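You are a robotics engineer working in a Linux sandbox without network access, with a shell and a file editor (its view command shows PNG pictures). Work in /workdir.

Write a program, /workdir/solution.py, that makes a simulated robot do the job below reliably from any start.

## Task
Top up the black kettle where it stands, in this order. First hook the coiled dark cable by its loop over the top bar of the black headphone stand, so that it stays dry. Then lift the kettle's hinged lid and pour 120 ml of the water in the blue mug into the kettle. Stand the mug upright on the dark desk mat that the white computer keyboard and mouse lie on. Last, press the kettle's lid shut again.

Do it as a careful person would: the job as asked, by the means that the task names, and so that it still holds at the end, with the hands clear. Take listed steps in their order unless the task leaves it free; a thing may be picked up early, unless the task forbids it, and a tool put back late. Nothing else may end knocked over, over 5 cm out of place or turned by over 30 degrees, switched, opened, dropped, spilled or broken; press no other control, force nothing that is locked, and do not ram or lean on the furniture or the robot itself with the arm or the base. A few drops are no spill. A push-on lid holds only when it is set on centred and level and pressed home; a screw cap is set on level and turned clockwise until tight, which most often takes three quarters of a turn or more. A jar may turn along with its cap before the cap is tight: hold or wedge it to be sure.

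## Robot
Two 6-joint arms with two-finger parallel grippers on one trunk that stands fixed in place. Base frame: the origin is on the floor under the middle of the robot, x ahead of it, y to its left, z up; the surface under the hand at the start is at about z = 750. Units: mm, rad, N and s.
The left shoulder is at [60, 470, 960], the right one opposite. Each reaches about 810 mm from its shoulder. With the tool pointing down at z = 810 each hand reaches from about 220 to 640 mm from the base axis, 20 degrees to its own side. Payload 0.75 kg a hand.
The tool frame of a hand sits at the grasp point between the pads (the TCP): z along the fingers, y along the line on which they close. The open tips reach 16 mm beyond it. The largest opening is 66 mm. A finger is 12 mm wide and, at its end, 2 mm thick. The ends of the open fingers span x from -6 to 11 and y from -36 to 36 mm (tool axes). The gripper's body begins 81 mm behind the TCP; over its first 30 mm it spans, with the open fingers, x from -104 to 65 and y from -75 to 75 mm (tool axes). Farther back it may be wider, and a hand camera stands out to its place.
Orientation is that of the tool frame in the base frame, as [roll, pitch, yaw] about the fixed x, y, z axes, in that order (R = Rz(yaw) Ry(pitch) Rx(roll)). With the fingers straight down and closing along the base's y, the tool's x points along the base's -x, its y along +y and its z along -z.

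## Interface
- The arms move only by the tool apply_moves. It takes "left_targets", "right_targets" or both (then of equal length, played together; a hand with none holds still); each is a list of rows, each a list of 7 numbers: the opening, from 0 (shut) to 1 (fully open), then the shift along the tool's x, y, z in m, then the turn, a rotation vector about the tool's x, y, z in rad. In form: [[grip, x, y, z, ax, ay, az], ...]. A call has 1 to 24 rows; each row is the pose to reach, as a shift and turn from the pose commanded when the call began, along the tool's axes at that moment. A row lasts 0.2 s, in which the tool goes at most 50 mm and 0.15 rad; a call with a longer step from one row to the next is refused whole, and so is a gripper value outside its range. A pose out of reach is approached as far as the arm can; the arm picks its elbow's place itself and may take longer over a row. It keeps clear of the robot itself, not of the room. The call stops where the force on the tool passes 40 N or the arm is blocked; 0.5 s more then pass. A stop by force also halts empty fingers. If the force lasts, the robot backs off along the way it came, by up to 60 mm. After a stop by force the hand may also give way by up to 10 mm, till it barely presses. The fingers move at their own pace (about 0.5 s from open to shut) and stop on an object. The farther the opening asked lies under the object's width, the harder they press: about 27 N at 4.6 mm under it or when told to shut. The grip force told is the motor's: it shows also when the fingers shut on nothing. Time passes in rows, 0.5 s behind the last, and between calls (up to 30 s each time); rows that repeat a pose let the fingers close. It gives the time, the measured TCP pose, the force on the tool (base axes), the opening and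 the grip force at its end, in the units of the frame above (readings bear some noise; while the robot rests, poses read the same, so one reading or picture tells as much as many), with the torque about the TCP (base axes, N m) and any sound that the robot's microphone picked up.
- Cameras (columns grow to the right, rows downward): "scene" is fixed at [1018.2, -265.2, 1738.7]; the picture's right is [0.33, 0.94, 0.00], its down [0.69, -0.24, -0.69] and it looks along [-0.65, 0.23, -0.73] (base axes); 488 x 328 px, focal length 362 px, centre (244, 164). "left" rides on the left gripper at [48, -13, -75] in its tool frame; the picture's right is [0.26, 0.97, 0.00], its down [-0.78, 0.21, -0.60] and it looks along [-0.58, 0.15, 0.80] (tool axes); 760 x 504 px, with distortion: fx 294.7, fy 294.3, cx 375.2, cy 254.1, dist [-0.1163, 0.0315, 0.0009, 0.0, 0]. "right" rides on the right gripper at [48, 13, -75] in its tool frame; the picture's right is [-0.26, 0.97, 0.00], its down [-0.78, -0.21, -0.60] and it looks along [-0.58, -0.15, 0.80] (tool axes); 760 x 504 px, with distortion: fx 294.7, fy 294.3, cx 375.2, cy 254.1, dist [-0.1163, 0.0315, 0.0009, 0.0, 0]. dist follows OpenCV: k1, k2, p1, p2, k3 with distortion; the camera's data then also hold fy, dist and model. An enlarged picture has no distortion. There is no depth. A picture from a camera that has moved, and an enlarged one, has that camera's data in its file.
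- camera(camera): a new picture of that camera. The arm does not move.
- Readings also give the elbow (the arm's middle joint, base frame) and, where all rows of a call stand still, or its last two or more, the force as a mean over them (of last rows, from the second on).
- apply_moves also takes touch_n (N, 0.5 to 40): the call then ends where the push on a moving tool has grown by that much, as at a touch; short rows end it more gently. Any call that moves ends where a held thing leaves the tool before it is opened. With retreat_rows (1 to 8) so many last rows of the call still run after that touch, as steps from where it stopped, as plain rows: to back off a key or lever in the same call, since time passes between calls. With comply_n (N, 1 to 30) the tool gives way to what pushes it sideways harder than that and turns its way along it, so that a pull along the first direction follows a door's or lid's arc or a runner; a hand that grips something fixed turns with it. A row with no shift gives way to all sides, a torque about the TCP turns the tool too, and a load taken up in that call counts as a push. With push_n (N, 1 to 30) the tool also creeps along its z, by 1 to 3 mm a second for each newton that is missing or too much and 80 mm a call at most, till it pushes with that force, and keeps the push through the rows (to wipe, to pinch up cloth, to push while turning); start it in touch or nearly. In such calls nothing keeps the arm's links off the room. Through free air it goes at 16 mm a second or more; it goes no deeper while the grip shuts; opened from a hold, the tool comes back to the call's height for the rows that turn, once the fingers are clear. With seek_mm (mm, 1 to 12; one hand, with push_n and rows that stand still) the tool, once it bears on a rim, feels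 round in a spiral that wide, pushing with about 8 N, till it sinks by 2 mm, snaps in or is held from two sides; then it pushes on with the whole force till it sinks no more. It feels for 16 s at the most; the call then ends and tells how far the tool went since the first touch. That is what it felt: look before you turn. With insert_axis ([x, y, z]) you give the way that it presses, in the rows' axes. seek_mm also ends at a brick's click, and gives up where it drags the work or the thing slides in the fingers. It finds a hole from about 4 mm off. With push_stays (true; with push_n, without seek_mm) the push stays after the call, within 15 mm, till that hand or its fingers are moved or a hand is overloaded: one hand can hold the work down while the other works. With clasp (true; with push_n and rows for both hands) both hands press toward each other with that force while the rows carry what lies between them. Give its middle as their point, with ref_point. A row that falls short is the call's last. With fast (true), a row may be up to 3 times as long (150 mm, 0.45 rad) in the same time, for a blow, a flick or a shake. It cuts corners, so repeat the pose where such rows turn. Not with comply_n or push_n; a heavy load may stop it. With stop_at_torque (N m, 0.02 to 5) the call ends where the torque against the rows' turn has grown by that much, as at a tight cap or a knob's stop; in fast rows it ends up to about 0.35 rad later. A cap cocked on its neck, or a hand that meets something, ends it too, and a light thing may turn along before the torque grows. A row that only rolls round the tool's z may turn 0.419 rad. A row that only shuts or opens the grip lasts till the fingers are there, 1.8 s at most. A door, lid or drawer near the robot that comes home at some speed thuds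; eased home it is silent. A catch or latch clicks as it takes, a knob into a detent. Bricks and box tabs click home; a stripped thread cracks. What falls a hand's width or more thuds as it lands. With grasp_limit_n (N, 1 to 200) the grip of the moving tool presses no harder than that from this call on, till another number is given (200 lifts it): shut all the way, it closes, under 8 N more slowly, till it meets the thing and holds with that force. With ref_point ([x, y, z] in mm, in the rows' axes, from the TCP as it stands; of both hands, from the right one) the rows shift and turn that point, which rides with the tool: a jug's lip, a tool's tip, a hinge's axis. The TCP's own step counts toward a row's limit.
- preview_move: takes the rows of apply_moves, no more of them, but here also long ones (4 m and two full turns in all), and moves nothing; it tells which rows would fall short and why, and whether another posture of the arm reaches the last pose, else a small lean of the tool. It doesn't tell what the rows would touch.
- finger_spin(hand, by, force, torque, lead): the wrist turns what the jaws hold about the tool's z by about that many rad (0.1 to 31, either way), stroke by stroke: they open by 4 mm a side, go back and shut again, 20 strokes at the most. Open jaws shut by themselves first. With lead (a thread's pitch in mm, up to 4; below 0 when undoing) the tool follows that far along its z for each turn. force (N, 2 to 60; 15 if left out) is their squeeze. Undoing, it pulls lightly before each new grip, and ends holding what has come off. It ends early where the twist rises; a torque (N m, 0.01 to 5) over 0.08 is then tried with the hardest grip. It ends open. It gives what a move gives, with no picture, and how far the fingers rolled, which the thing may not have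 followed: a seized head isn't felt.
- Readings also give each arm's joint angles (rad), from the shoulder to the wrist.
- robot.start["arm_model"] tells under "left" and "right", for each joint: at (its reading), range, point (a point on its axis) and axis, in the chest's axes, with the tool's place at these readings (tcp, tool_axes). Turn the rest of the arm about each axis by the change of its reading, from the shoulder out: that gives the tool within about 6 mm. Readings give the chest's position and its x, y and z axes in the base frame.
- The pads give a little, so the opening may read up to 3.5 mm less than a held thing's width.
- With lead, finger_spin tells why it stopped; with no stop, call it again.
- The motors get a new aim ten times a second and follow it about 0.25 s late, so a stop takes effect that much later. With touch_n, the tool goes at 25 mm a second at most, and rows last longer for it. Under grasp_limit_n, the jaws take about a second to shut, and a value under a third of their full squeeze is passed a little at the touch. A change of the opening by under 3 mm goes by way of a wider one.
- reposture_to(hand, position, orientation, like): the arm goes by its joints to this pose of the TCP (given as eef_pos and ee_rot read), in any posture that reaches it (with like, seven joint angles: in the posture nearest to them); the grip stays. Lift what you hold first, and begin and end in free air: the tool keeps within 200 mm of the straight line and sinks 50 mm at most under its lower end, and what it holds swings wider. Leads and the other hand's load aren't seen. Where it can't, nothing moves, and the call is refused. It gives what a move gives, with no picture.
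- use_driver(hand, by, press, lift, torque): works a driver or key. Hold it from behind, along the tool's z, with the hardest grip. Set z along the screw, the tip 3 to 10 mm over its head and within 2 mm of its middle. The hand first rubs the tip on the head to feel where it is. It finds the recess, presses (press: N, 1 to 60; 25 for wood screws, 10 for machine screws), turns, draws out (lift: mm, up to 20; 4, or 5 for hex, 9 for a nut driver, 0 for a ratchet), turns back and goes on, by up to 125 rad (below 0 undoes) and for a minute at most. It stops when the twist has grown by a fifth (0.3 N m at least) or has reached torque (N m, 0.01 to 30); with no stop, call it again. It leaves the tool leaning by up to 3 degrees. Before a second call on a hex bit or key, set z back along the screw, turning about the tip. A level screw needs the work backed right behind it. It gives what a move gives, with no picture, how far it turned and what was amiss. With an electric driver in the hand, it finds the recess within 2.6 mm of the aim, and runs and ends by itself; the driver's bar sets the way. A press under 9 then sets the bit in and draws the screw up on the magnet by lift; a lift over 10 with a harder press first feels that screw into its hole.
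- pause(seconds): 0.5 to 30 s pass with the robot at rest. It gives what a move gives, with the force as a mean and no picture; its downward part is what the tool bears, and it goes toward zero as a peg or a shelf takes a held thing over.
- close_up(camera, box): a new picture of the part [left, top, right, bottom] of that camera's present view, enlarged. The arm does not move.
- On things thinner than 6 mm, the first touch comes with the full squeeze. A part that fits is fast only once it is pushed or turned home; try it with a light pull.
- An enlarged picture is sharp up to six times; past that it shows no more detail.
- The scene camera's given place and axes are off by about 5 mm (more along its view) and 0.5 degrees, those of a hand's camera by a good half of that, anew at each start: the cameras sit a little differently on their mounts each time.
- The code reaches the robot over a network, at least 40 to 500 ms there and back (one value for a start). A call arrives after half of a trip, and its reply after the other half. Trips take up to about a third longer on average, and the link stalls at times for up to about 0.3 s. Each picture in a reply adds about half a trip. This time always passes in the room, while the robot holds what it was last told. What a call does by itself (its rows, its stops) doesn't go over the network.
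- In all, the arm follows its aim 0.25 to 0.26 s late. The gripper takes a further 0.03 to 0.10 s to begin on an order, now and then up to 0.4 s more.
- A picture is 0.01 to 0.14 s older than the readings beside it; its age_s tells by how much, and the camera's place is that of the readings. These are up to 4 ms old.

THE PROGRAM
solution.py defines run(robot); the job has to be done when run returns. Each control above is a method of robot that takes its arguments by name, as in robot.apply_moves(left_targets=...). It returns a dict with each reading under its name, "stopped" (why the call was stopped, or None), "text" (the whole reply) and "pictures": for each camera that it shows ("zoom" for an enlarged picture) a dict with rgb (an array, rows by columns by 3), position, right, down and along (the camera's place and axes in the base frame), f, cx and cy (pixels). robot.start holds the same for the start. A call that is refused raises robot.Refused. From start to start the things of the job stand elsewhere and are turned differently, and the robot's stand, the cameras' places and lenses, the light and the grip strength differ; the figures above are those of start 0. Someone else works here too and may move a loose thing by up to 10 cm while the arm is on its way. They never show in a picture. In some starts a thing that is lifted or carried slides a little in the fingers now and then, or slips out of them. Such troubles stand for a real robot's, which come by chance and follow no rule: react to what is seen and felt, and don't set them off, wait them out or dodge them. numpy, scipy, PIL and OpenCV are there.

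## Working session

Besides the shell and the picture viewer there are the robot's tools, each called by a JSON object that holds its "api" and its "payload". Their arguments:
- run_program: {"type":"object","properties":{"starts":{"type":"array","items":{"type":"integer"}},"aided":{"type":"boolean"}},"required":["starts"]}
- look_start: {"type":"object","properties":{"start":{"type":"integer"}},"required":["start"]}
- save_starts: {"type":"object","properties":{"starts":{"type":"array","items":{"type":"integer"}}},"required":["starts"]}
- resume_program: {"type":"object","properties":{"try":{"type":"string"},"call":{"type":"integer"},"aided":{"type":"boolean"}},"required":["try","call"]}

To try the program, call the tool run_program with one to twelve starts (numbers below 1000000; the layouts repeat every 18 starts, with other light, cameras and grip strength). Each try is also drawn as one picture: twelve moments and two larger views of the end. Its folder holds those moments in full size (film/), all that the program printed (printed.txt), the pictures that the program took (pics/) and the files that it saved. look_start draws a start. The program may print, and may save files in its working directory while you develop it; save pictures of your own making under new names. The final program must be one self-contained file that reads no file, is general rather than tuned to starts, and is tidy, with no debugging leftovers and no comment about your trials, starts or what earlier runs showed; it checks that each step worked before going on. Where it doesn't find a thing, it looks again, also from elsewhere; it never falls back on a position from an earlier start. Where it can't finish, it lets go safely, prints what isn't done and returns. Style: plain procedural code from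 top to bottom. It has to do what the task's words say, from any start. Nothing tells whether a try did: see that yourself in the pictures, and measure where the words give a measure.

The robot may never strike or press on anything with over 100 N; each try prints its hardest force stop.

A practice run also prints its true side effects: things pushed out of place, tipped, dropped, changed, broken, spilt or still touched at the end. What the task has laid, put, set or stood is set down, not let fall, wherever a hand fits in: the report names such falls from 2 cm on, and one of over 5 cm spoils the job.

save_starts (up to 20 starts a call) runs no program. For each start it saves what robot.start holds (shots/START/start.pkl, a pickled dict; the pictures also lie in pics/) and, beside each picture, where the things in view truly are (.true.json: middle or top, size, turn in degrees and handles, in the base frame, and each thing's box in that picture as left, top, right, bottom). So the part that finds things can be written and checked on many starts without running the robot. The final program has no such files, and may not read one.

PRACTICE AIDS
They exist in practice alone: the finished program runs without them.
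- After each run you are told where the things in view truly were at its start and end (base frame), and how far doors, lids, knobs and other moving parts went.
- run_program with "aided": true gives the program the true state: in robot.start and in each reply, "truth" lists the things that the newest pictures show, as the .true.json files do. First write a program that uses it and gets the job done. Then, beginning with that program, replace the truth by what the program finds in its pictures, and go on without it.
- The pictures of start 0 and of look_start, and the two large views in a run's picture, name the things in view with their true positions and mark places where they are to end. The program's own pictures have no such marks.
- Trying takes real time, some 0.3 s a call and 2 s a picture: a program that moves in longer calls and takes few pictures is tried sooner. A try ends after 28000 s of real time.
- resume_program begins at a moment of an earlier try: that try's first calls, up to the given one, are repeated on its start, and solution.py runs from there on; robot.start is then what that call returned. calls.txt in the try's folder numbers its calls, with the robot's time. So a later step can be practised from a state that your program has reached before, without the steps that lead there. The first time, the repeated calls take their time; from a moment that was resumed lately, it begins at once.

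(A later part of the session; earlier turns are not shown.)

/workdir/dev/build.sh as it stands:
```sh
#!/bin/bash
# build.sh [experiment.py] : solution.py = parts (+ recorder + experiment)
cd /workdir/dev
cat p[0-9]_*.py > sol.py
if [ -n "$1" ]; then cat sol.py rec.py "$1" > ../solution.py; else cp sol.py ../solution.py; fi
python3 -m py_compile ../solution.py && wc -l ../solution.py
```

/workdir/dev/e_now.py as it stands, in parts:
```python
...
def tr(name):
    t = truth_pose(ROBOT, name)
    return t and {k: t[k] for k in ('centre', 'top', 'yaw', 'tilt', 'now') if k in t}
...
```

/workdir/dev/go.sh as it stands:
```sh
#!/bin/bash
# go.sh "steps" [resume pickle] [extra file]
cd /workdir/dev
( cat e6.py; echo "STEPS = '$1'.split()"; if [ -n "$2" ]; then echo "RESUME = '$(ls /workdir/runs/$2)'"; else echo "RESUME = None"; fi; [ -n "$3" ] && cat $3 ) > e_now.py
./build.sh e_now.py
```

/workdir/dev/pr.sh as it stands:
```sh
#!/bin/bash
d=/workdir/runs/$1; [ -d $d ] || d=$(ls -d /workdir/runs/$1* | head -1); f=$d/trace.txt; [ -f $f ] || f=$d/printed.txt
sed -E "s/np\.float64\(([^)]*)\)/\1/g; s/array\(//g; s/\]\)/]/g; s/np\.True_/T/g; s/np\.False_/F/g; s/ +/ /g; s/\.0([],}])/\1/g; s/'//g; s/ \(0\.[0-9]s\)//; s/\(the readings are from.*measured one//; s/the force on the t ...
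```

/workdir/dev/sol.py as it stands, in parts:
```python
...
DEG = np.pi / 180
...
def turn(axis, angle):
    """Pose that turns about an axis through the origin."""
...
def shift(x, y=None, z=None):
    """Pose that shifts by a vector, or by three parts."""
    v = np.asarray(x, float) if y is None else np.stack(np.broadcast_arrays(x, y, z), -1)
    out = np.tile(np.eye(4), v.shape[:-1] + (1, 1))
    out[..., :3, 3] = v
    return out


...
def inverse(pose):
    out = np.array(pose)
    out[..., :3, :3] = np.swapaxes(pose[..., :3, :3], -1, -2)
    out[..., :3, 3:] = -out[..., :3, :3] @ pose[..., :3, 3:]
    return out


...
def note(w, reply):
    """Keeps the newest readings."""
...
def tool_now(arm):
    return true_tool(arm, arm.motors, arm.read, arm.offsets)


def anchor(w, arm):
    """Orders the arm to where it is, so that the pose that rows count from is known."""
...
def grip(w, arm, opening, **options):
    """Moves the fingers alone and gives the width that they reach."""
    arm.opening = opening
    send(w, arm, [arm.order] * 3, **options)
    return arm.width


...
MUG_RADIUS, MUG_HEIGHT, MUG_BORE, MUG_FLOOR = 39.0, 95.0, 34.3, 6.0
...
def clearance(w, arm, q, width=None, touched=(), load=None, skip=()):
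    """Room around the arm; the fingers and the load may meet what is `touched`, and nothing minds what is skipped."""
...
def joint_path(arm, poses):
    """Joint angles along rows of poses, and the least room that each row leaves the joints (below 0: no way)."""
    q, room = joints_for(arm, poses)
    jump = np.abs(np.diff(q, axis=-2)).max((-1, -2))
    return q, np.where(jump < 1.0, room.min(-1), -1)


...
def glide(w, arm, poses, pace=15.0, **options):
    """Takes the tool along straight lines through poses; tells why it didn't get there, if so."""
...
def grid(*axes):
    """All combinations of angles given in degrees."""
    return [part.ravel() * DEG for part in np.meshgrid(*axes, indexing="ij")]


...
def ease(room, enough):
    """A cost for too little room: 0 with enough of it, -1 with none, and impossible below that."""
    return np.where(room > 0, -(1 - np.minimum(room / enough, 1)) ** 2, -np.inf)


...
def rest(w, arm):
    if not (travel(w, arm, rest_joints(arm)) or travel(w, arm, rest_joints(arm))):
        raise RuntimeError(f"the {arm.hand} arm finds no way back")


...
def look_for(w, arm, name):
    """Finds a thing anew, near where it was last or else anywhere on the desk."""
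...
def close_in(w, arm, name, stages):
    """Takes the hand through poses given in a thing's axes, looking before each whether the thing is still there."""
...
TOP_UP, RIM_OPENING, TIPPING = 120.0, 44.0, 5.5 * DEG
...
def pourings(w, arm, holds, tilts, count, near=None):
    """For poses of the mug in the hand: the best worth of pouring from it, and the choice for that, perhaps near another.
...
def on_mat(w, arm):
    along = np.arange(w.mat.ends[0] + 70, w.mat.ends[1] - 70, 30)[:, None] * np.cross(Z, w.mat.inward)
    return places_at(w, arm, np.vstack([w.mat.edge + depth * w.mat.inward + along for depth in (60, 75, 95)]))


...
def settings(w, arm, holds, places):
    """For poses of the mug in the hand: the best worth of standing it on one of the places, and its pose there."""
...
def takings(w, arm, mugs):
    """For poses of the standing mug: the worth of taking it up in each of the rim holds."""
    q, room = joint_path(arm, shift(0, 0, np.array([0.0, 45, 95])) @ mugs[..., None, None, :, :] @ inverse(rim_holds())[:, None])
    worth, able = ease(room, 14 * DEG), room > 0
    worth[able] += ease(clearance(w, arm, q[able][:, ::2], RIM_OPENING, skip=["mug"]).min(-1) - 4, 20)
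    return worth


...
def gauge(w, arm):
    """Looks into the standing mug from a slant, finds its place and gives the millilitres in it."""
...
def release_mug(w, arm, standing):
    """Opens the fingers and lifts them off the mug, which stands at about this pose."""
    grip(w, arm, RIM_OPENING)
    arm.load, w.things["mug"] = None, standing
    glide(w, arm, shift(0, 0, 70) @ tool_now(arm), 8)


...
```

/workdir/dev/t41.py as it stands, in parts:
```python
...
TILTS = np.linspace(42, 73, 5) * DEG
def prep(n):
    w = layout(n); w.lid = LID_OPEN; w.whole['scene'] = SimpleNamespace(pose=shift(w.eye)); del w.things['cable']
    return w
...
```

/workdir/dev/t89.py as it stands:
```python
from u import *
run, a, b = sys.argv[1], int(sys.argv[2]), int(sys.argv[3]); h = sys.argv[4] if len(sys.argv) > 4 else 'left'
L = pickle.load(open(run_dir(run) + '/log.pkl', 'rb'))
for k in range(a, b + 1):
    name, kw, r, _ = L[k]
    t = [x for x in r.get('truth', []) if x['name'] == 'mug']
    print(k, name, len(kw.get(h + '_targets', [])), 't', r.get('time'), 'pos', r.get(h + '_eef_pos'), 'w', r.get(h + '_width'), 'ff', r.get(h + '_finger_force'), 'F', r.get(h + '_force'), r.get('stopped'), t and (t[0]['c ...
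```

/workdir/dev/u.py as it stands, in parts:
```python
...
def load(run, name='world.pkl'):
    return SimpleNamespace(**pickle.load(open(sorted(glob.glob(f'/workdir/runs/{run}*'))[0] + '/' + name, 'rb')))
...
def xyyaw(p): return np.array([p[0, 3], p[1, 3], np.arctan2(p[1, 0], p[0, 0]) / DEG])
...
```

```bash
cd /workdir/dev; python3 t89.py 025_start35 124 136 | cut -c1-230; echo; python3 t89.py 025_start25 310 320 | cut -c1-230; echo; ./pr.sh 023_start0 | grep -B6 -A3 thud | cut -c1-170; echo; python3 - <<'EOF'
import pickle
for run, a, b in (('023_start11', 44, 48), ('026_start23', 47, 51)):
    L = pickle.load(open(f'/workdir/runs/{run}/log.pkl', 'rb'))
    for k in range(a, b + 1):
        n, kw, r, _ = L[k]; print(run, k, n, len(kw.get('right_targets', [])), r.get('time'), r.get('right_eef_pos'), r.get('right_width'), r.get('right_finger_force'), r.get('stopped'))
EOF
```

```text
124 apply_moves 19 t 343.0 pos [516.7, 187.4, 1093.1] w 44.1 ff 0.1 F [6.5, -3.7, -3.9] None ([608.0, 549.0, 800.0], 0)
125 apply_moves 16 t 346.9 pos [247.2, -32.4, 1084.7] w 44.1 ff 0.0 F [1.8, 0.2, 4.4] None ([608.0, 549.0, 800.0], 0)
126 camera 0 t None pos None w None ff None F None None ([608.0, 549.0, 800.0], 0)
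127 apply_moves 14 t 350.8 pos [499.2, 191.2, 973.5] w 46.6 ff 15.0 F [-0.3, -4.4, 6.8] None ([608.0, 549.0, 800.0], 0)
128 apply_moves 14 t 354.2 pos [576.7, 535.6, 921.4] w 48.9 ff 22.5 F [0.1, -3.8, 3.5] None ([608.0, 549.0, 800.0], 0)
129 camera 0 t None pos None w None ff None F None None ([608.0, 549.0, 800.0], 0)
130 apply_moves 7 t 356.7 pos [577.8, 547.5, 902.5] w 51.1 ff 33.2 F [-10.2, 3.7, 31.7] None ([608.0, 549.0, 800.0], 0)
131 apply_moves 3 t 358.0 pos [580.8, 541.8, 914.7] w 48.8 ff 32.1 F [-9.2, -0.1, -3.0] None ([608.0, 549.0, 800.0], 0)
132 camera 0 t None pos None w None ff None F None None ([608.0, 549.0, 800.0], 0)
133 apply_moves 6 t 360.3 pos [540.2, 620.9, 998.1] w 47.5 ff 0.0 F [-9.9, -4.3, -0.2] stopped in row 6 (left hand): the held thing left the tool; the commanded pose is now the measured one ([611.0, 656.0, 809.0], 89)
134 reposture_to 0 t 361.2 pos [545.1, 626.0, 996.6] w 44.5 ff 0.1 F [-2.0, -0.5, 2.9] None ([611.0, 656.0, 809.0], 89)
135 apply_moves 6 t 363.1 pos [540.4, 651.3, 1013.7] w 44.5 ff 0.1 F [-15.8, -10.1, -5.1] None ([611.0, 656.0, 809.0], 89)
136 camera 0 t None pos None w None ff None F None None ([611.0, 656.0, 809.0], 89)

310 apply_moves 8 t 885.2 pos [596.2, 472.8, 838.1] w 44.2 ff 0.0 F [-0.7, -0.2, 4.1] None ([616.0, 452.0, 800.0], 0)
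311 apply_moves 3 t 887.0 pos [596.9, 472.2, 837.5] w 7.2 ff 33.1 F [12.3, -3.8, 9.7] None ([618.0, 452.0, 801.0], 1)
312 apply_moves 8 t 889.3 pos [594.9, 471.1, 843.6] w 6.5 ff 33.3 F [0.0, -0.9, -14.0] None ([615.0, 453.0, 804.0], 4)
313 camera 0 t None pos None w None ff None F None None ([615.0, 453.0, 804.0], 4)
314 close_up 0 t None pos None w None ff None F None None ([615.0, 453.0, 804.0], 3)
315 apply_moves 8 t 892.5 pos [596.1, 471.8, 878.7] w 6.5 ff 32.9 F [5.5, -0.2, -12.9] None ([618.0, 457.0, 838.0], 7)
316 camera 0 t None pos None w None ff None F None None ([618.0, 457.0, 839.0], 7)
317 close_up 0 t None pos None w None ff None F None None ([618.0, 457.0, 839.0], 7)
318 apply_moves 15 t 896.9 pos [607.3, 368.1, 934.0] w 0.3 ff 25.1 F [-18.2, 8.5, -2.1] stopped in row 13 (left hand): the held thing left the tool; the commanded pose is now the measured one ([598.0, 437.0, 800.0], 0)
319 reposture_to 0 t 897.9 pos [607.9, 369.1, 935.4] w 0.3 ff 26.2 F [3.8, -1.9, -3.4] None ([598.0, 437.0, 800.0], 0)
320 camera 0 t None pos None w None ff None F None None ([598.0, 437.0, 800.0], 0)

 [101] travel 45 right -> True
 [102] watch 130 right -> True
 [102] confirm stand -> (F 0.09 [438.2 -512.8 -98.1] 749.9 {top: [398 -406 1020] -55})
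 [103] travel 45 right -> True
 [104] watch 130 right -> True
 [104] confirm stand -> (F 0.19 [438.2 -512.8 -98.1] 749.9 {top: [398 -406 1020] -55})
 SOUND call 105 heard: thud
 [106] travel 45 right -> True
 [107] watch 130 right -> True
 [107] confirm stand -> (F 0.02 [438.2 -512.8 -98.1] 749.9 {top: [398 -406 1020] -55})

023_start11 44 camera 0 None None None None None
023_start11 45 apply_moves 5 137.1 [273.7, -415.3, 768.4] 38.2 0.1 None
023_start11 46 apply_moves 3 138.8 [273.7, -415.4, 768.3] 12.6 27.3 None
023_start11 47 apply_moves 10 141.6 [273.4, -415.5, 830.1] 0.0 20.6 stopped in row 10 (right hand): the held thing left the tool; the commanded pose is now the measured one
023_start11 48 reposture_to 0 142.7 [273.2, -415.2, 830.0] 0.0 20.7 None
026_start23 47 camera 0 None None None None None
026_start23 48 apply_moves 6 129.3 [315.4, -197.5, 768.4] 38.0 0.1 None
026_start23 49 apply_moves 3 130.7 [316.1, -197.2, 768.2] 11.9 27.3 None
026_start23 50 apply_moves 10 133.2 [315.2, -198.8, 831.3] 0.1 21.4 stopped in row 10 (right hand): the held thing left the tool; the commanded pose is now the measured one
026_start23 51 reposture_to 0 134.0 [315.4, -198.5, 831.0] 0.1 21.6 None
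```

```bash
cd /workdir/dev; cat > probe7.py <<'EOF'

def holds_of(lean, depth, x0):
    around, side = grid(np.arange(40, 321, 20), (-90, 90))
    return (shift(x0, 34.3 * np.sign(side), -depth) @ turn(Y, np.pi - lean * DEG) @ turn(Z, -side - around) @ shift(0, 0, -MUG_HEIGHT))
def centre_x(lean, depth):
    """x of the rim's middle that centres the finger's inserted part on the wall"""
    a = lean * DEG; pts = np.array([(x, z) for z in np.arange(16, -45, -0.5) for x in (0.33 * z - 10.3, 13 - 0.33 * z)])
    best = []
    for x0 in np.arange(-15, 15, 0.25):
        rel = pts - [x0, -depth]; u = rel @ [np.cos(a), np.sin(a)]; down = rel @ [-np.sin(a), np.cos(a)]
        k = down > 0; need = u[k] ** 2 / 68.6 - 0.075 * (16 - pts[k, 1])
        best.append((need.max(), x0, down.max()))
    return min(best)
def probe(w):
    arm = w.arms['left']; rest(w, w.arms['right']); gauge(w, arm)
    HOLDS = [(28, 11.5, 4.8)] + [(l, d, centre_x(l, d)[1]) for l, d in ((28, 11.5), (28, 19), (14, 11.5), (14, 20), (0, 11.5), (0, 21), (40, 11.5))]
    for lean, depth, x0 in HOLDS:
        holds = holds_of(lean, depth, x0)
        q, room = joint_path(arm, shift(0, 0, np.array([0.0, 45, 95])) @ w.things['mug'] @ inverse(holds)[:, None])
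        worth = ease(room, 25 * DEG) + ease(clearance(w, arm, q[:, ::2], RIM_OPENING, skip=["mug"]).min(-1) - 4, 20)
        arm.opening = RIM_OPENING
        if not close_in(w, arm, "mug", shift(0, 0, np.array([95.0, 42, 0])) @ inverse(holds[worth.argmax()])):
            print('HOLD', lean, depth, 'no approach'); look_for(w, arm, 'mug'); continue
        standing = w.things['mug']; line = [f'HOLD {lean} {depth} x{x0} w{grip(w, arm, 0, grasp_limit_n=200)}']
        glide(w, arm, shift(0, 0, 22) @ tool_now(arm), 4)
        up = tool_now(arm)[2, :3] / 1000
        def look(label):
            w.robot.close_up(camera='left', box=[200, 150, 560, 390]); t = tr('mug')
            line.append(f"{label}: F{ROBOT.last['left_finger_force']:.0f} w{arm.width} z{t['centre'][2] - 797:.0f} t{t['tilt']}")
            return t['centre'][2] > 799 and arm.width > 2
        look('lift')
        for limit in (200, 18, 14, 11, 9, 7, 5):
            rows = [[0, *(up * h), 0, 0, 0] for h in (0, 0, 0, 4, 8, 4, 0, 4, 8, 4, 0, 0)]
            note(w, w.robot.apply_moves(left_targets=rows, grasp_limit_n=limit))
            if not look(limit): break
        print(' | '.join(line))
        anchor(w, arm)
        glide(w, arm, shift(0, 0, -max(tr('mug')['centre'][2] - 798, 0)) @ tool_now(arm), 3, learn=False)
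        grip(w, arm, RIM_OPENING, grasp_limit_n=200)
        release_mug(w, arm, standing)
        look_for(w, arm, 'mug')
EOF
cat > /tmp/c.py <<'EOF'
from sol import *
exec(open('probe7.py').read())
for l, d in ((28, 11.5), (28, 19), (14, 11.5), (14, 20), (0, 11.5), (0, 21), (40, 11.5)): print(l, d, centre_x(l, d))
EOF
PYTHONPATH=. python3 /tmp/c.py; ./go.sh "survey find_things probe" "" probe7.py
```

```text
2120 ../solution.pyTraceback (most recent call last):
  File "/tmp/c.py", line 1, in <module>
    from sol import *
  File "/workdir/dev/sol.py", line 10, in <module>
    import cv2
ModuleNotFoundError: No module named 'cv2'
```

{"api": "run_program", "payload": {"starts": [4,6,1,2], "aided": true}}

```text
start 4: the program ran to its end; ended at 471 s after 280 calls; force stops 0; side effects: none; picture: runs/033_start4/film.png
truly, at the start (base frame, mm): coiled cable middle [263.0, -118.0, 757.0], turned -168.0 degrees; headphone stand top [314.0, -391.0, 1020.0], turned -152.0 degrees; kettle lid middle [421.0, -44.0, 949.0], turned to -0.0 degrees (shut 0.0, open 82.0); mug middle [332.0, 288.0, 797.0], turned -88.0 degrees; kettle middle [420.0, -72.0, 848.0], turned -90.0 degrees; desk mat middle [666.0, 305.0, 751.0], turned -91.0 degrees; kettle switch middle [323.0, -96.0, 772.0], turned to -0.0 degrees (shut 0.0, open 14.0); headphone stand middle [318.0, -399.0, 890.0], turned -152.0 degrees
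truly, at the end (base frame, mm): coiled cable middle [263.0, -118.0, 757.0], turned -168.0 degrees; headphone stand top [314.0, -391.0, 1020.0], turned -152.0 degrees; kettle lid middle [421.0, -44.0, 949.0], turned to -0.0 degrees (shut 0.0, open 82.0); mug middle [363.0, 309.0, 797.0], turned -97.0 degrees; kettle middle [420.0, -72.0, 848.0], turned -90.0 degrees; desk mat middle [666.0, 305.0, 751.0], turned -91.0 degrees; menu key middle [709.0, 293.0, 759.0], slid to -0.0 (shut 0.0, open 2.0); right alt key middle [710.0, 321.0, 759.0], slid to -0.0 (shut 0.0, open 2.0); right ctrl key middle [709.0, 266.0, 759.0], slid to -0.0 (shut 0.0, open 2.0); arrow left key middle [709.0, 239.0, 759.0], slid to -0.0 (shut 0.0, open 2.0); arrow down key middle [709.0, 220.0, 759.0], slid to -0.0 (shut 0.0, open 2.0); arrow right key middle [708.0, 201.0, 759.0], slid to -0.0 (shut 0.0, open 2.0); space key middle [710.0, 393.0, 759.0], slid to -0.0 (shut 0.0, open 2.0); slash key middle [728.0, 312.0, 760.0], slid to -0.0 (shut 0.0, open 2.0); right shift key middle [728.0, 277.0, 760.0], slid to -0.0 (shut 0.0, open 2.0); point key middle [728.0, 330.0, 760.0], slid to -0.0 (shut 0.0, open 2.0)
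truly, parts that move: kettle lid turns from 0 (shut) to 82 (open) degrees: -0 at the start, -0 to -0 on the way, -0 at the end; kettle switch turns from 0 (shut) to 14 (open) degrees: -0 at the start, -0 to -0 on the way, -0 at the end; menu key slides from 0 (shut) to 2 (open) mm: -0 at the start, -0 to -0 on the way, -0 at the end; space key slides from 0 (shut) to 2 (open) mm: -0 at the start, -0 to -0 on the way, -0 at the end; right ctrl key slides from 0 (shut) to 2 (open) mm: -0 at the start, -0 to -0 on the way, -0 at the end; right alt key slides from 0 (shut) to 2 (open) mm: -0 at the start, -0 to -0 on the way, -0 at the end; arrow left key slides from 0 (shut) to 2 (open) mm: -0 at the start, -0 to -0 on the way, -0 at the end; arrow down key slides from 0 (shut) to 2 (open) mm: -0 at the start, -0 to -0 on the way, -0 at the end

start 6: the program ran to its end; ended at 498 s after 282 calls; force stops 0; side effects: none; picture: runs/033_start6/film.png
truly, at the start (base frame, mm): coiled cable middle [291.0, -177.0, 757.0], turned -141.0 degrees; headphone stand top [423.0, -202.0, 1021.0], turned -90.0 degrees; kettle lid middle [372.0, 9.0, 949.0], turned to -0.0 degrees (shut 0.0, open 82.0); mug middle [343.0, 403.0, 797.0], turned 94.0 degrees; kettle middle [344.0, 4.0, 848.0], turned -169.0 degrees; desk mat middle [666.0, 405.0, 751.0], turned -91.0 degrees; kettle switch middle [302.0, 94.0, 772.0], turned to -0.0 degrees (shut 0.0, open 14.0); headphone stand middle [435.0, -201.0, 891.0], turned -90.0 degrees
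truly, at the end (base frame, mm): coiled cable middle [291.0, -177.0, 757.0], turned -141.0 degrees; headphone stand top [423.0, -202.0, 1021.0], turned -90.0 degrees; kettle lid middle [372.0, 9.0, 949.0], turned to -0.0 degrees (shut 0.0, open 82.0); mug middle [246.0, 371.0, 797.0], turned 71.0 degrees; kettle middle [344.0, 4.0, 848.0], turned -169.0 degrees; desk mat middle [666.0, 405.0, 751.0], turned -91.0 degrees; kettle switch middle [302.0, 94.0, 772.0], turned to -0.0 degrees (shut 0.0, open 14.0)
truly, parts that move: kettle lid turns from 0 (shut) to 82 (open) degrees: -0 at the start, -0 to -0 on the way, -0 at the end; kettle switch turns from 0 (shut) to 14 (open) degrees: -0 at the start, -0 to -0 on the way, -0 at the end; right ctrl key slides from 0 (shut) to 2 (open) mm: -0 at the start, -0 to -0 on the way, -0 at the end; arrow right key slides from 0 (shut) to 2 (open) mm: -0 at the start, -0 to -0 on the way, -0 at the end; menu key slides from 0 (shut) to 2 (open) mm: -0 at the start, -0 to -0 on the way, -0 at the end; number pad zero key slides from 0 (shut) to 2 (open) mm: -0 at the start, -0 to -0 on the way, -0 at the end; right alt key slides from 0 (shut) to 2 (open) mm: -0 at the start, -0 to -0 on the way, -0 at the end; arrow left key slides from 0 (shut) to 2 (open) mm: -0 at the start, -0 to -0 on the way, -0 at the end

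start 1: the program ran to its end; ended at 538 s after 278 calls; force stops 0; side effects: none; picture: runs/033_start1/film.png
truly, at the start (base frame, mm): coiled cable middle [267.0, -280.0, 757.0], turned -126.0 degrees; headphone stand top [432.0, -458.0, 1020.0], turned -176.0 degrees; kettle lid middle [421.0, -93.0, 949.0], turned to -0.0 degrees (shut 0.0, open 82.0); mug middle [399.0, 215.0, 797.0], turned 38.0 degrees; kettle middle [420.0, -121.0, 848.0], turned -90.0 degrees; desk mat middle [666.0, 255.0, 751.0], turned -91.0 degrees; kettle switch middle [323.0, -145.0, 772.0], turned to -0.0 degrees (shut 0.0, open 14.0)
truly, at the end (base frame, mm): coiled cable middle [267.0, -280.0, 757.0], turned -126.0 degrees; headphone stand top [432.0, -458.0, 1020.0], turned -176.0 degrees; kettle lid middle [421.0, -93.0, 949.0], turned to -0.0 degrees (shut 0.0, open 82.0); mug middle [324.0, 286.0, 797.0], turned -29.0 degrees; kettle middle [420.0, -121.0, 848.0], turned -90.0 degrees; desk mat middle [666.0, 255.0, 751.0], turned -91.0 degrees; space key middle [710.0, 344.0, 759.0], slid to -0.0 (shut 0.0, open 2.0); right alt key middle [709.0, 271.0, 759.0], slid to -0.0 (shut 0.0, open 2.0); menu key middle [709.0, 244.0, 759.0], slid to -0.0 (shut 0.0, open 2.0); right ctrl key middle [709.0, 216.0, 759.0], slid to -0.0 (shut 0.0, open 2.0); right shift key middle [728.0, 227.0, 760.0], slid to -0.0 (shut 0.0, open 2.0); kettle switch middle [323.0, -145.0, 772.0], turned to -0.0 degrees (shut 0.0, open 14.0)
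truly, parts that move: kettle lid turns from 0 (shut) to 82 (open) degrees: -0 at the start, -0 to -0 on the way, -0 at the end; kettle switch turns from 0 (shut) to 14 (open) degrees: -0 at the start, -0 to -0 on the way, -0 at the end; space key slides from 0 (shut) to 2 (open) mm: -0 at the start, -0 to -0 on the way, -0 at the end; right alt key slides from 0 (shut) to 2 (open) mm: -0 at the start, -0 to -0 on the way, -0 at the end; alt key slides from 0 (shut) to 2 (open) mm: -0 at the start, -0 to -0 on the way, -0 at the end; arrow down key slides from 0 (shut) to 2 (open) mm: -0 at the start, -0 to -0 on the way, -0 at the end; arrow left key slides from 0 (shut) to 2 (open) mm: -0 at the start, -0 to -0 on the way, -0 at the end; arrow right key slides from 0 (shut) to 2 (open) mm: -0 at the start, -0 to -0 on the way, -0 at the end

start 2: the program ran to its end; ended at 477 s after 277 calls; force stops 0; side effects: none; picture: runs/033_start2/film.png
truly, at the start (base frame, mm): coiled cable middle [328.0, -363.0, 757.0], turned 87.0 degrees; headphone stand top [476.0, -439.0, 1020.0], turned -171.0 degrees; kettle lid middle [367.0, -39.0, 949.0], turned to -0.0 degrees (shut 0.0, open 82.0); mug middle [364.0, 172.0, 797.0], turned 88.0 degrees; kettle middle [379.0, -64.0, 848.0], turned -64.0 degrees; desk mat middle [716.0, 255.0, 751.0], turned -91.0 degrees; kettle switch middle [303.0, -129.0, 772.0], turned to -0.0 degrees (shut 0.0, open 14.0)
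truly, at the end (base frame, mm): coiled cable middle [328.0, -363.0, 757.0], turned 87.0 degrees; headphone stand top [476.0, -439.0, 1020.0], turned -171.0 degrees; kettle lid middle [367.0, -39.0, 949.0], turned to -0.0 degrees (shut 0.0, open 82.0); mug middle [260.0, 157.0, 797.0], turned 70.0 degrees; kettle middle [379.0, -64.0, 848.0], turned -64.0 degrees; desk mat middle [716.0, 255.0, 751.0], turned -91.0 degrees; kettle switch middle [303.0, -129.0, 772.0], turned to -0.0 degrees (shut 0.0, open 14.0)
truly, parts that move: kettle lid turns from 0 (shut) to 82 (open) degrees: -0 at the start, -0 to -0 on the way, -0 at the end; kettle switch turns from 0 (shut) to 14 (open) degrees: -0 at the start, -0 to -0 on the way, -0 at the end; arrow down key slides from 0 (shut) to 2 (open) mm: -0 at the start, -0 to -0 on the way, -0 at the end; arrow left key slides from 0 (shut) to 2 (open) mm: -0 at the start, -0 to -0 on the way, -0 at the end; arrow right key slides from 0 (shut) to 2 (open) mm: -0 at the start, -0 to -0 on the way, -0 at the end; right ctrl key slides from 0 (shut) to 2 (open) mm: -0 at the start, -0 to -0 on the way, -0 at the end; number pad zero key slides from 0 (shut) to 2 (open) mm: -0 at the start, -0 to -0 on the way, -0 at the end; menu key slides from 0 (shut) to 2 (open) mm: -0 at the start, -0 to -0 on the way, -0 at the end
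```

```bash
cd /workdir/dev; for s in 4 6 1 2; do echo "start $s"; grep -E "HOLD|STOP|SOUND" /workdir/runs/033_start$s/trace.txt | cut -c1-260; done
```

```text
start 4
HOLD 28 11.5 x4.8 w6.9 | lift: F33 w6.9 z18 t1 | 200: F33 w6.9 z25 t2 | 18: F17 w7.0 z25 t3 | 14: F14 w7.6 z25 t3 | 11: F14 w7.6 z25 t4 | 9: F10 w7.8 z20 t14 | 7: F6 w7.8 z20 t14 | 5: F7 w7.8 z21 t14
HOLD 28 11.5 x2.25 w6.2 | lift: F33 w6.2 z17 t2 | 200: F33 w6.1 z23 t2 | 18: F17 w6.1 z24 t2 | 14: F13 w6.5 z24 t3 | 11: F12 w6.8 z19 t10 | 9: F10 w6.8 z19 t10 | 7: F8 w7.6 z16 t15 | 5: F6 w7.7 z17 t15
HOLD 28 19 x2.5 w8.2 | lift: F33 w7.0 z13 t7 | 200: F33 w7.0 z20 t7 | 18: F16 w6.4 z18 t11 | 14: F17 w6.2 z18 t11 | 11: F10 w6.2 z19 t11 | 9: F10 w6.2 z19 t11 | 7: F7 w6.7 z19 t12 | 5: F7 w6.8 z19 t12
HOLD 14 11.5 x1.75 w5.2 | lift: F33 w5.2 z20 t0 | 200: F33 w5.2 z27 t1 | 18: F18 w5.6 z25 t2 | 14: F14 w5.6 z25 t2 | 11: F14 w5.6 z26 t2 | 9: F11 w6.1 z25 t3 | 7: F9 w6.5 z22 t6 | 5: F8 w7.7 z20 t9
HOLD 14 20 x1.5 w6.6 | lift: F33 w6.6 z18 t1 | 200: F33 w6.5 z25 t1 | 18: F17 w6.3 z25 t3 | 14: F14 w6.8 z23 t7 | 11: F10 w6.9 z23 t7 | 9: F10 w6.9 z23 t7 | 7: F7 w7.1 z23 t8 | 5: F8 w7.1 z23 t8
HOLD 0 11.5 x1.25 w4.5 | lift: F33 w4.5 z19 t2 | 200: F33 w4.5 z26 t3 | 18: F17 w4.2 z27 t3 | 14: F13 w4.2 z27 t3 | 11: F13 w4.2 z28 t3 | 9: F12 w5.1 z27 t6 | 7: F7 w5.2 z27 t6 | 5: F8 w5.2 z27 t6
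HOLD 0 21 x1.25 w3.1 | lift: F34 w3.1 z20 t1 | 200: F33 w3.1 z27 t1 | 18: F17 w3.7 z28 t1 | 14: F13 w3.9 z28 t1 | 11: F13 w3.9 z28 t1 | 9: F11 w3.8 z28 t1 | 7: F7 w4.3 z28 t1 | 5: F8 w4.3 z28 t1
HOLD 40 11.5 x1.25 w8.7 | lift: F33 w8.2 z15 t4 | 200: F32 w7.9 z21 t7 | 18: F16 w7.0 z18 t13 | 14: F16 w7.0 z19 t13 | 11: F10 w7.1 z19 t14 | 9: F10 w7.1 z19 t14 | 7: F7 w7.4 z19 t14 | 5: F7 w7.4 z19 t14
start 6
HOLD 28 11.5 x4.8 w7.7 | lift: F20 w6.1 z16 t10 | 200: F20 w6.1 z22 t9 | 18: F20 w6.1 z22 t9 | 14: F13 w6.3 z21 t12 | 11: F12 w6.3 z21 t12 | 9: F8 w6.7 z20 t12 | 7: F8 w6.7 z21 t12 | 5: F6 w8.5 z18 t15
HOLD 28 11.5 x2.25 w7.7 | lift: F20 w5.7 z16 t11 | 200: F20 w5.7 z22 t10 | 18: F20 w5.7 z23 t10 | 14: F12 w6.2 z22 t10 | 11: F12 w6.2 z22 t10 | 9: F10 w6.7 z21 t12 | 7: F8 w6.9 z20 t12 | 5: F6 w8.4 z19 t15
HOLD 28 19 x2.5 w8.4 | lift: F20 w7.4 z15 t11 | 200: F20 w6.8 z21 t10 | 18: F20 w6.8 z22 t10 | 14: F13 w6.9 z21 t11 | 11: F12 w6.9 z22 t11 | 9: F8 w7.0 z22 t11 | 7: F8 w7.0 z22 t11 | 5: F5 w7.9 z20 t15
HOLD 14 11.5 x1.75 w6.0 | lift: F20 w5.9 z20 t5 | 200: F20 w5.9 z25 t5 | 18: F20 w5.9 z26 t5 | 14: F12 w6.1 z25 t6 | 11: F13 w6.1 z25 t6 | 9: F9 w6.8 z25 t8 | 7: F8 w6.6 z25 t8 | 5: F6 w6.9 z24 t9
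HOLD 14 20 x1.5 w6.7 | lift: F20 w5.0 z18 t11 | 200: F20 w5.0 z24 t10 | 18: F20 w5.0 z25 t10 | 14: F12 w5.3 z25 t10 | 11: F12 w5.3 z25 t10 | 9: F9 w5.8 z24 t11 | 7: F8 w5.9 z23 t11 | 5: F6 w6.7 z23 t12
HOLD 0 11.5 x1.25 w3.9 | lift: F19 w3.8 z22 t2 | 200: F20 w3.8 z29 t2 | 18: F20 w3.8 z29 t2 | 14: F12 w4.3 z29 t3 | 11: F12 w4.3 z29 t3 | 9: F8 w4.3 z29 t3 | 7: F9 w4.3 z29 t3 | 5: F7 w4.8 z29 t4
HOLD 0 21 x1.25 w5.6 | lift: F20 w5.1 z22 t1 | 200: F20 w5.1 z29 t2 | 18: F20 w5.1 z25 t3 | 14: F12 w5.6 z25 t4 | 11: F12 w5.6 z25 t4 | 9: F10 w6.2 z23 t6 | 7: F8 w6.3 z23 t6 | 5: F6 w6.4 z22 t7
HOLD 40 11.5 x1.25 w9.5 | lift: F20 w8.0 z17 t6 | 200: F20 w8.0 z23 t6 | 18: F20 w8.0 z23 t5 | 14: F12 w8.0 z17 t16 | 11: F12 w8.0 z17 t16 | 9: F8 w8.1 z16 t17 | 7: F8 w8.1 z16 t17 | 5: F7 w9.4 z8 t20
start 1
HOLD 28 11.5 x4.8 w7.4 | lift: F33 w7.3 z15 t2 | 200: F33 w7.3 z22 t1 | 18: F16 w6.8 z22 t2 | 14: F14 w6.8 z16 t14 | 11: F13 w6.8 z16 t14 | 9: F10 w6.9 z17 t14 | 7: F8 w7.7 z17 t15 | 5: F8 w7.7 z17 t15
HOLD 28 11.5 x2.25 w7.1 | lift: F33 w7.0 z16 t3 | 200: F33 w7.0 z23 t3 | 18: F16 w7.1 z17 t14 | 14: F17 w7.1 z17 t14 | 11: F10 w7.4 z18 t14 | 9: F10 w7.4 z18 t14 | 7: F8 w7.8 z17 t15 | 5: F7 w8.0 z17 t16
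HOLD 28 19 x2.5 w9.4 | lift: F33 w5.5 z13 t13 | 200: F33 w5.5 z18 t12 | 18: F17 w5.4 z19 t12 | 14: F14 w5.7 z18 t13 | 11: F11 w6.1 z18 t14 | 9: F11 w6.1 z18 t13 | 7: F9 w6.9 z16 t16 | 5: F7 w7.1 z16 t17
HOLD 14 11.5 x1.75 w6.0 | lift: F32 w6.0 z17 t2 | 200: F33 w5.9 z23 t2 | 18: F17 w6.1 z22 t6 | 14: F13 w6.1 z24 t6 | 11: F14 w6.1 z24 t6 | 9: F10 w6.0 z24 t6 | 7: F8 w6.8 z23 t9 | 5: F7 w6.9 z23 t9
HOLD 14 20 x1.5 w6.9 | lift: F33 w6.5 z18 t2 | 200: F32 w6.5 z25 t2 | 18: F15 w6.4 z22 t7 | 14: F16 w6.4 z23 t7 | 11: F10 w6.2 z24 t8 | 9: F10 w6.2 z24 t8 | 7: F7 w6.9 z23 t8 | 5: F7 w7.4 z23 t10
HOLD 0 11.5 x1.25 w4.4 | lift: F33 w4.4 z19 t1 | 200: F33 w4.4 z27 t2 | 18: F17 w4.2 z28 t2 | 14: F14 w4.3 z28 t2 | 11: F14 w4.3 z28 t3 | 9: F11 w4.5 z28 t4 | 7: F6 w4.7 z28 t4 | 5: F7 w4.7 z28 t4
HOLD 0 21 x1.25 w4.5 | lift: F33 w4.5 z20 t1 | 200: F33 w4.5 z26 t1 | 18: F17 w4.2 z26 t2 | 14: F13 w4.2 z26 t2 | 11: F14 w4.2 z27 t1 | 9: F10 w4.5 z27 t2 | 7: F7 w4.9 z27 t3 | 5: F8 w4.9 z27 t3
HOLD 40 11.5 x1.25 w10.5 | lift: F33 w6.3 z11 t12 | 200: F33 w6.3 z17 t12 | 18: F17 w6.4 z17 t11 | 14: F14 w6.5 z17 t12 | 11: F11 w6.7 z16 t13 | 9: F11 w6.7 z16 t13 | 7: F8 w8.6 z10 t19 | 5: F8 w8.6 z9 t21
start 2
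HOLD 28 11.5 x4.8 w7.1 | lift: F33 w7.1 z14 t3 | 200: F33 w7.1 z21 t3 | 18: F16 w7.2 z21 t4 | 14: F13 w7.0 z16 t14 | 11: F13 w7.0 z17 t14 | 9: F10 w7.0 z17 t14 | 7: F8 w7.4 z17 t15 | 5: F7 w7.6 z17 t15
HOLD 28 11.5 x2.25 w6.9 | lift: F33 w6.9 z15 t3 | 200: F33 w6.8 z22 t3 | 18: F17 w7.0 z21 t5 | 14: F12 w6.5 z18 t12 | 11: F12 w6.5 z19 t12 | 9: F9 w6.5 z19 t12 | 7: F8 w7.2 z18 t13 | 5: F8 w7.6 z18 t13
HOLD 28 19 x2.5 w8.6 | lift: F33 w8.3 z14 t3 | 200: F33 w8.3 z20 t3 | 18: F17 w6.1 z15 t15 | 14: F16 w6.1 z16 t15 | 11: F10 w6.2 z16 t15 | 9: F10 w6.2 z17 t15 | 7: F8 w6.4 z16 t15 | 5: F8 w6.8 z17 t16
HOLD 14 11.5 x1.75 w5.0 | lift: F33 w5.0 z14 t4 | 200: F33 w4.9 z22 t3 | 18: F18 w5.3 z21 t6 | 14: F13 w5.0 z21 t7 | 11: F13 w5.0 z22 t7 | 9: F11 w5.8 z22 t7 | 7: F8 w5.7 z22 t8 | 5: F7 w5.7 z23 t8
HOLD 14 20 x1.5 w6.2 | lift: F33 w6.1 z15 t3 | 200: F33 w6.1 z23 t2 | 18: F16 w6.1 z22 t7 | 14: F16 w6.1 z22 t6 | 11: F10 w6.3 z22 t7 | 9: F10 w6.3 z23 t7 | 7: F9 w7.2 z22 t9 | 5: F7 w7.1 z22 t9
HOLD 0 11.5 x1.25 w3.7 | lift: F33 w3.7 z17 t3 | 200: F33 w3.7 z25 t3 | 18: F17 w3.7 z26 t2 | 14: F13 w3.8 z26 t3 | 11: F13 w3.8 z27 t2 | 9: F11 w4.0 z26 t3 | 7: F8 w4.3 z25 t4 | 5: F7 w4.3 z26 t4
HOLD 0 21 x1.25 w3.6 | lift: F33 w3.6 z17 t2 | 200: F33 w3.6 z25 t1 | 18: F17 w3.8 z25 t1 | 14: F13 w3.8 z26 t1 | 11: F13 w3.8 z26 t1 | 9: F10 w4.2 z26 t1 | 7: F7 w4.1 z27 t2 | 5: F7 w4.1 z27 t2
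HOLD 40 11.5 x1.25 w8.8 | lift: F33 w8.2 z11 t4 | 200: F33 w8.2 z18 t4 | 18: F16 w7.0 z11 t15 | 14: F16 w7.0 z12 t15 | 11: F10 w7.1 z13 t15 | 9: F10 w7.1 z14 t15 | 7: F8 w7.8 z12 t16 | 5: F7 w8.1 z9 t17
```

```bash
cd /workdir/dev; cat t41.py lay.py; echo $PYTHONPATH
```

```text
from lay import *
import sol
TILTS = np.linspace(42, 73, 5) * DEG
def prep(n):
    w = layout(n); w.lid = LID_OPEN; w.whole['scene'] = SimpleNamespace(pose=shift(w.eye)); del w.things['cable']
    return w
def describe(w, arm, k, lean=24):
    hold = rim_holds(lean * DEG)[k]
    (v,), (c,) = pourings(w, arm, hold[None], TILTS, 400)
    if not np.isfinite(v): return 'none'
    tool = inverse(hold); mugs = pouring(w, arm, c, TILTS)
    q, room = joint_path(arm, mugs @ tool); load = SimpleNamespace(name='mug', pose=hold)
    aside = wrap(c[1] - np.arctan2(tool[1, 3], tool[0, 3]) - np.pi)
    return f"v {v:.2f} side {np.sign(hold[1,3]):.0f} tow {c[0]/DEG:.0f} aside {aside/DEG:.0f} least {c[2]:.0f} bend {(q[:,2].min()-arm.crank)/DEG:.0f} pitch {q[:,4].min()/DEG:.0f} room {room/DEG:.0f} clr {clearance(w, arm, q, 14, touched=['kettle'], load=load).min():.0f} hid {hidden_share(w, arm, q[-2], mugs[-2]):.2f}"
if __name__ == '__main__':
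  for n in map(int, sys.argv[1:]):
    w = prep(n); t0 = time.time()
    near, ways = nearest_arm(w, "mug"), []
    for arm in w.arms.values():
        ends = toward_mat(w, arm)
        p = 2 * pourings(w, arm, rim_holds(24 * DEG), TILTS, 150)[0]; s = settings(w, arm, rim_holds(), ends)
        uses = p + s[0]
        d = takings(w, arm, w.things["mug"]) + uses
        ways.append((d.max(), arm.hand, 'direct', d.argmax(), s[1][d.argmax()][:2, 3].round()))
        places = relays(w, arm, uses)
        s2 = settings(w, near, rim_holds(), places)
        worth = takings(w, near, w.things["mug"]) + s2[0]
        at = s2[1][worth.argmax()]
        k = (takings(w, arm, at) + uses).argmax() if np.isfinite(worth.max()) else 0
        ways.append((worth.max() - 0.6, arm.hand, at[:2, 3].round(), k, s[1][k][:2, 3].round()))
    best = max(ways, key=lambda x: x[0])
    print(n, xyyaw(w.things['kettle']).round(), [round(float(x[0]), 1) for x in ways], best[1], best[2], '->', best[4], describe(w, w.arms[best[1]], best[3]), '| 15deg:', describe(w, w.arms[best[1]], best[3], 15)[:7], f'{time.time() - t0:.0f}s', flush=True)
from u import *
BASE_MAT = load('017_start0', 'open_lid.pkl').mat
def layout(n):
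    start = pickle.load(open(f'/workdir/shots/{n}/start.pkl', 'rb'))
    tr = {}
    for f in glob.glob(f'/workdir/shots/{n}/pics/*.true.json'):
        for t in json.load(open(f))['things']: tr[t['name'] + (' top' if 'top' in t else '')] = t
    w = make_world(SimpleNamespace(start=start))
    w.things = truth_of(tr)
    if 'desk mat' in tr:
        c = tr['desk mat']['centre']
        m = BASE_MAT; d = np.array([c[0] - 716, c[1] - 305, 0])
        edge = m.edge + d; along = edge @ np.cross(Z, m.inward)
        w.mat = SimpleNamespace(edge=m.edge + d * X, inward=m.inward, ends=(m.ends[0] + d[1], m.ends[1]), clutter=ndimage.shift(m.clutter, d[:2] / CELL, order=0, mode='nearest'))
    p = start['pictures']['scene']; w.eye = np.array(p['position'])
    for arm in w.arms.values():
        arm.motors = rest_joints(arm); arm.read = tool_at(arm, arm.motors)
    w.truth = tr
    return w
if __name__ == '__main__':
    for n in range(18):
        w = layout(n)
        print(n, {k: xyyaw(p).round().astype(int).tolist() for k, p in w.things.items()}, w.mat and (w.mat.edge[0].round(), w.mat.ends), w.eye)
```

```bash
cd /workdir/dev; cat > t90.py <<'EOF'
from t41 import *
def holds_of(lean, depth, x0):
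    around, side = grid(np.arange(40, 321, 20), (-90, 90))
    return (shift(x0, 34.3 * np.sign(side), -depth) @ turn(Y, np.pi - lean * DEG) @ turn(Z, -side - around) @ shift(0, 0, -MUG_HEIGHT))
for n in map(int, sys.argv[1:]):
    w = prep(n); out = []
    for lean, depth in ((-14, 18), (0, 20), (10, 19), (18, 16), (26, 11.5)):
        H = holds_of(lean, depth, 1.5); sol.rim_holds = lambda *a: H
        r = []
        for arm in w.arms.values():
            p = pourings(w, arm, H, TILTS, 100)[0]
            t = takings(w, arm, w.things['mug']); s = settings(w, arm, H, on_mat(w, arm))[0]
            r.append(f"{p.max():.1f}/{(p + (t + s) / 2).max():.1f}" if arm.hand == 'left' else f"{p.max():.1f}")
        out.append(f"{lean}: " + ' '.join(r))
    print(n, xyyaw(w.things['kettle']).round(), ' | '.join(out), flush=True)
EOF
(python3 t90.py 0 1 2 3 4 5 6 7 8 > /tmp/a.txt 2>&1 &) ; python3 t90.py 9 10 11 12 13 14 15 16 17 > /tmp/b.txt 2>&1; sleep 20; cat /tmp/a.txt /tmp/b.txt
```

```text
0 [434. -72. 104.] -14: -inf/-inf -0.2 | 0: -inf/-inf -0.3 | 10: -inf/-inf -0.6 | 18: -inf/-inf -0.6 | 26: -inf/-inf -0.3
1 [420. -90. -90.] -14: -3.3/-3.3 -0.9 | 0: -inf/-inf -0.8 | 10: -inf/-inf -0.5 | 18: -1.2/-1.2 -0.4 | 26: -0.5/-0.5 -0.4
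2 [365. -36. -64.] -14: -0.8/-0.8 -0.6 | 0: -2.1/-2.3 -0.7 | 10: -0.9/-1.0 -0.8 | 18: -0.4/-0.4 -0.5 | 26: -0.1/-0.1 -0.3
3 [381. -22.  -2.] -14: -0.2/-0.3 -0.5 | 0: -1.1/-1.3 -0.9 | 10: -0.8/-0.9 -0.7 | 18: -0.6/-0.6 -0.6 | 26: -0.3/-0.3 -0.5
4 [420. -40. -90.] -14: -0.8/-0.8 -1.1 | 0: -2.8/-2.8 -1.5 | 10: -0.8/-0.8 -1.0 | 18: -0.3/-0.3 -0.8 | 26: -0.2/-0.2 -0.7
5 [415.   6. 177.] -14: -1.2/-1.2 -1.3 | 0: -3.0/-3.2 -4.2 | 10: -1.8/-1.9 -1.7 | 18: -1.7/-1.7 -1.1 | 26: -1.3/-1.5 -0.8
6 [ 375.   10. -169.] -14: -0.6/-0.6 -1.0 | 0: -1.1/-1.1 -2.1 | 10: -0.9/-0.9 -1.3 | 18: -0.6/-0.6 -0.8 | 26: -0.4/-0.4 -0.8
7 [443.   1. 174.] -14: -2.1/-2.2 -1.8 | 0: -inf/-inf -inf | 10: -2.4/-2.5 -2.0 | 18: -1.7/-1.8 -1.5 | 26: -1.3/-1.3 -1.1
8 [470. -40. -90.] -14: -1.9/-2.0 -1.6 | 0: -inf/-inf -inf | 10: -2.1/-2.2 -2.1 | 18: -0.8/-0.9 -1.3 | 26: -0.2/-0.2 -1.1
9 [370.  41. -79.] -14: -0.2/-0.2 -1.7 | 0: -0.4/-0.4 -inf | 10: -0.4/-0.4 -2.2 | 18: -0.3/-0.3 -1.3 | 26: -0.1/-0.1 -1.1
10 [352. -31. 159.] -14: -1.3/-1.3 -0.5 | 0: -3.2/-3.2 -0.5 | 10: -2.1/-2.1 -0.6 | 18: -1.5/-1.5 -0.7 | 26: -1.3/-1.4 -0.4
11 [ 339. -104. -122.] -14: -1.3/-1.3 -1.2 | 0: -inf/-inf -0.7 | 10: -1.5/-1.5 -0.6 | 18: -0.9/-0.9 -0.6 | 26: -0.5/-0.5 -0.6
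12 [307. -60.  45.] -14: -0.9/-0.9 -0.2 | 0: -2.0/-2.0 -0.4 | 10: -1.4/-1.4 -0.4 | 18: -0.7/-0.7 -0.2 | 26: -0.5/-0.5 -0.1
13 [352.   9. -20.] -14: -0.2/-0.3 -0.3 | 0: -0.4/-0.6 -0.4 | 10: -0.5/-0.7 -0.6 | 18: -0.3/-0.3 -0.7 | 26: -0.2/-0.2 -0.7
14 [ 393.   36. -172.] -14: -0.6/-0.6 -2.0 | 0: -0.9/-0.9 -inf | 10: -0.9/-0.9 -2.0 | 18: -0.4/-0.5 -1.5 | 26: -0.3/-0.3 -1.1
15 [420.  10. -90.] -14: -0.3/-0.3 -2.0 | 0: -1.1/-1.1 -inf | 10: -0.6/-0.6 -2.6 | 18: -0.3/-0.3 -1.6 | 26: -0.2/-0.2 -1.4
16 [ 365.   72. -167.] -14: -0.5/-0.5 -2.9 | 0: -0.6/-0.6 -inf | 10: -0.8/-0.8 -inf | 18: -0.5/-0.5 -2.1 | 26: -0.2/-0.2 -1.5
17 [354. -54. 106.] -14: -2.4/-2.4 -0.2 | 0: -inf/-inf -0.3 | 10: -3.7/-3.7 -0.6 | 18: -2.2/-2.2 -0.5 | 26: -2.1/-2.1 -0.2
```

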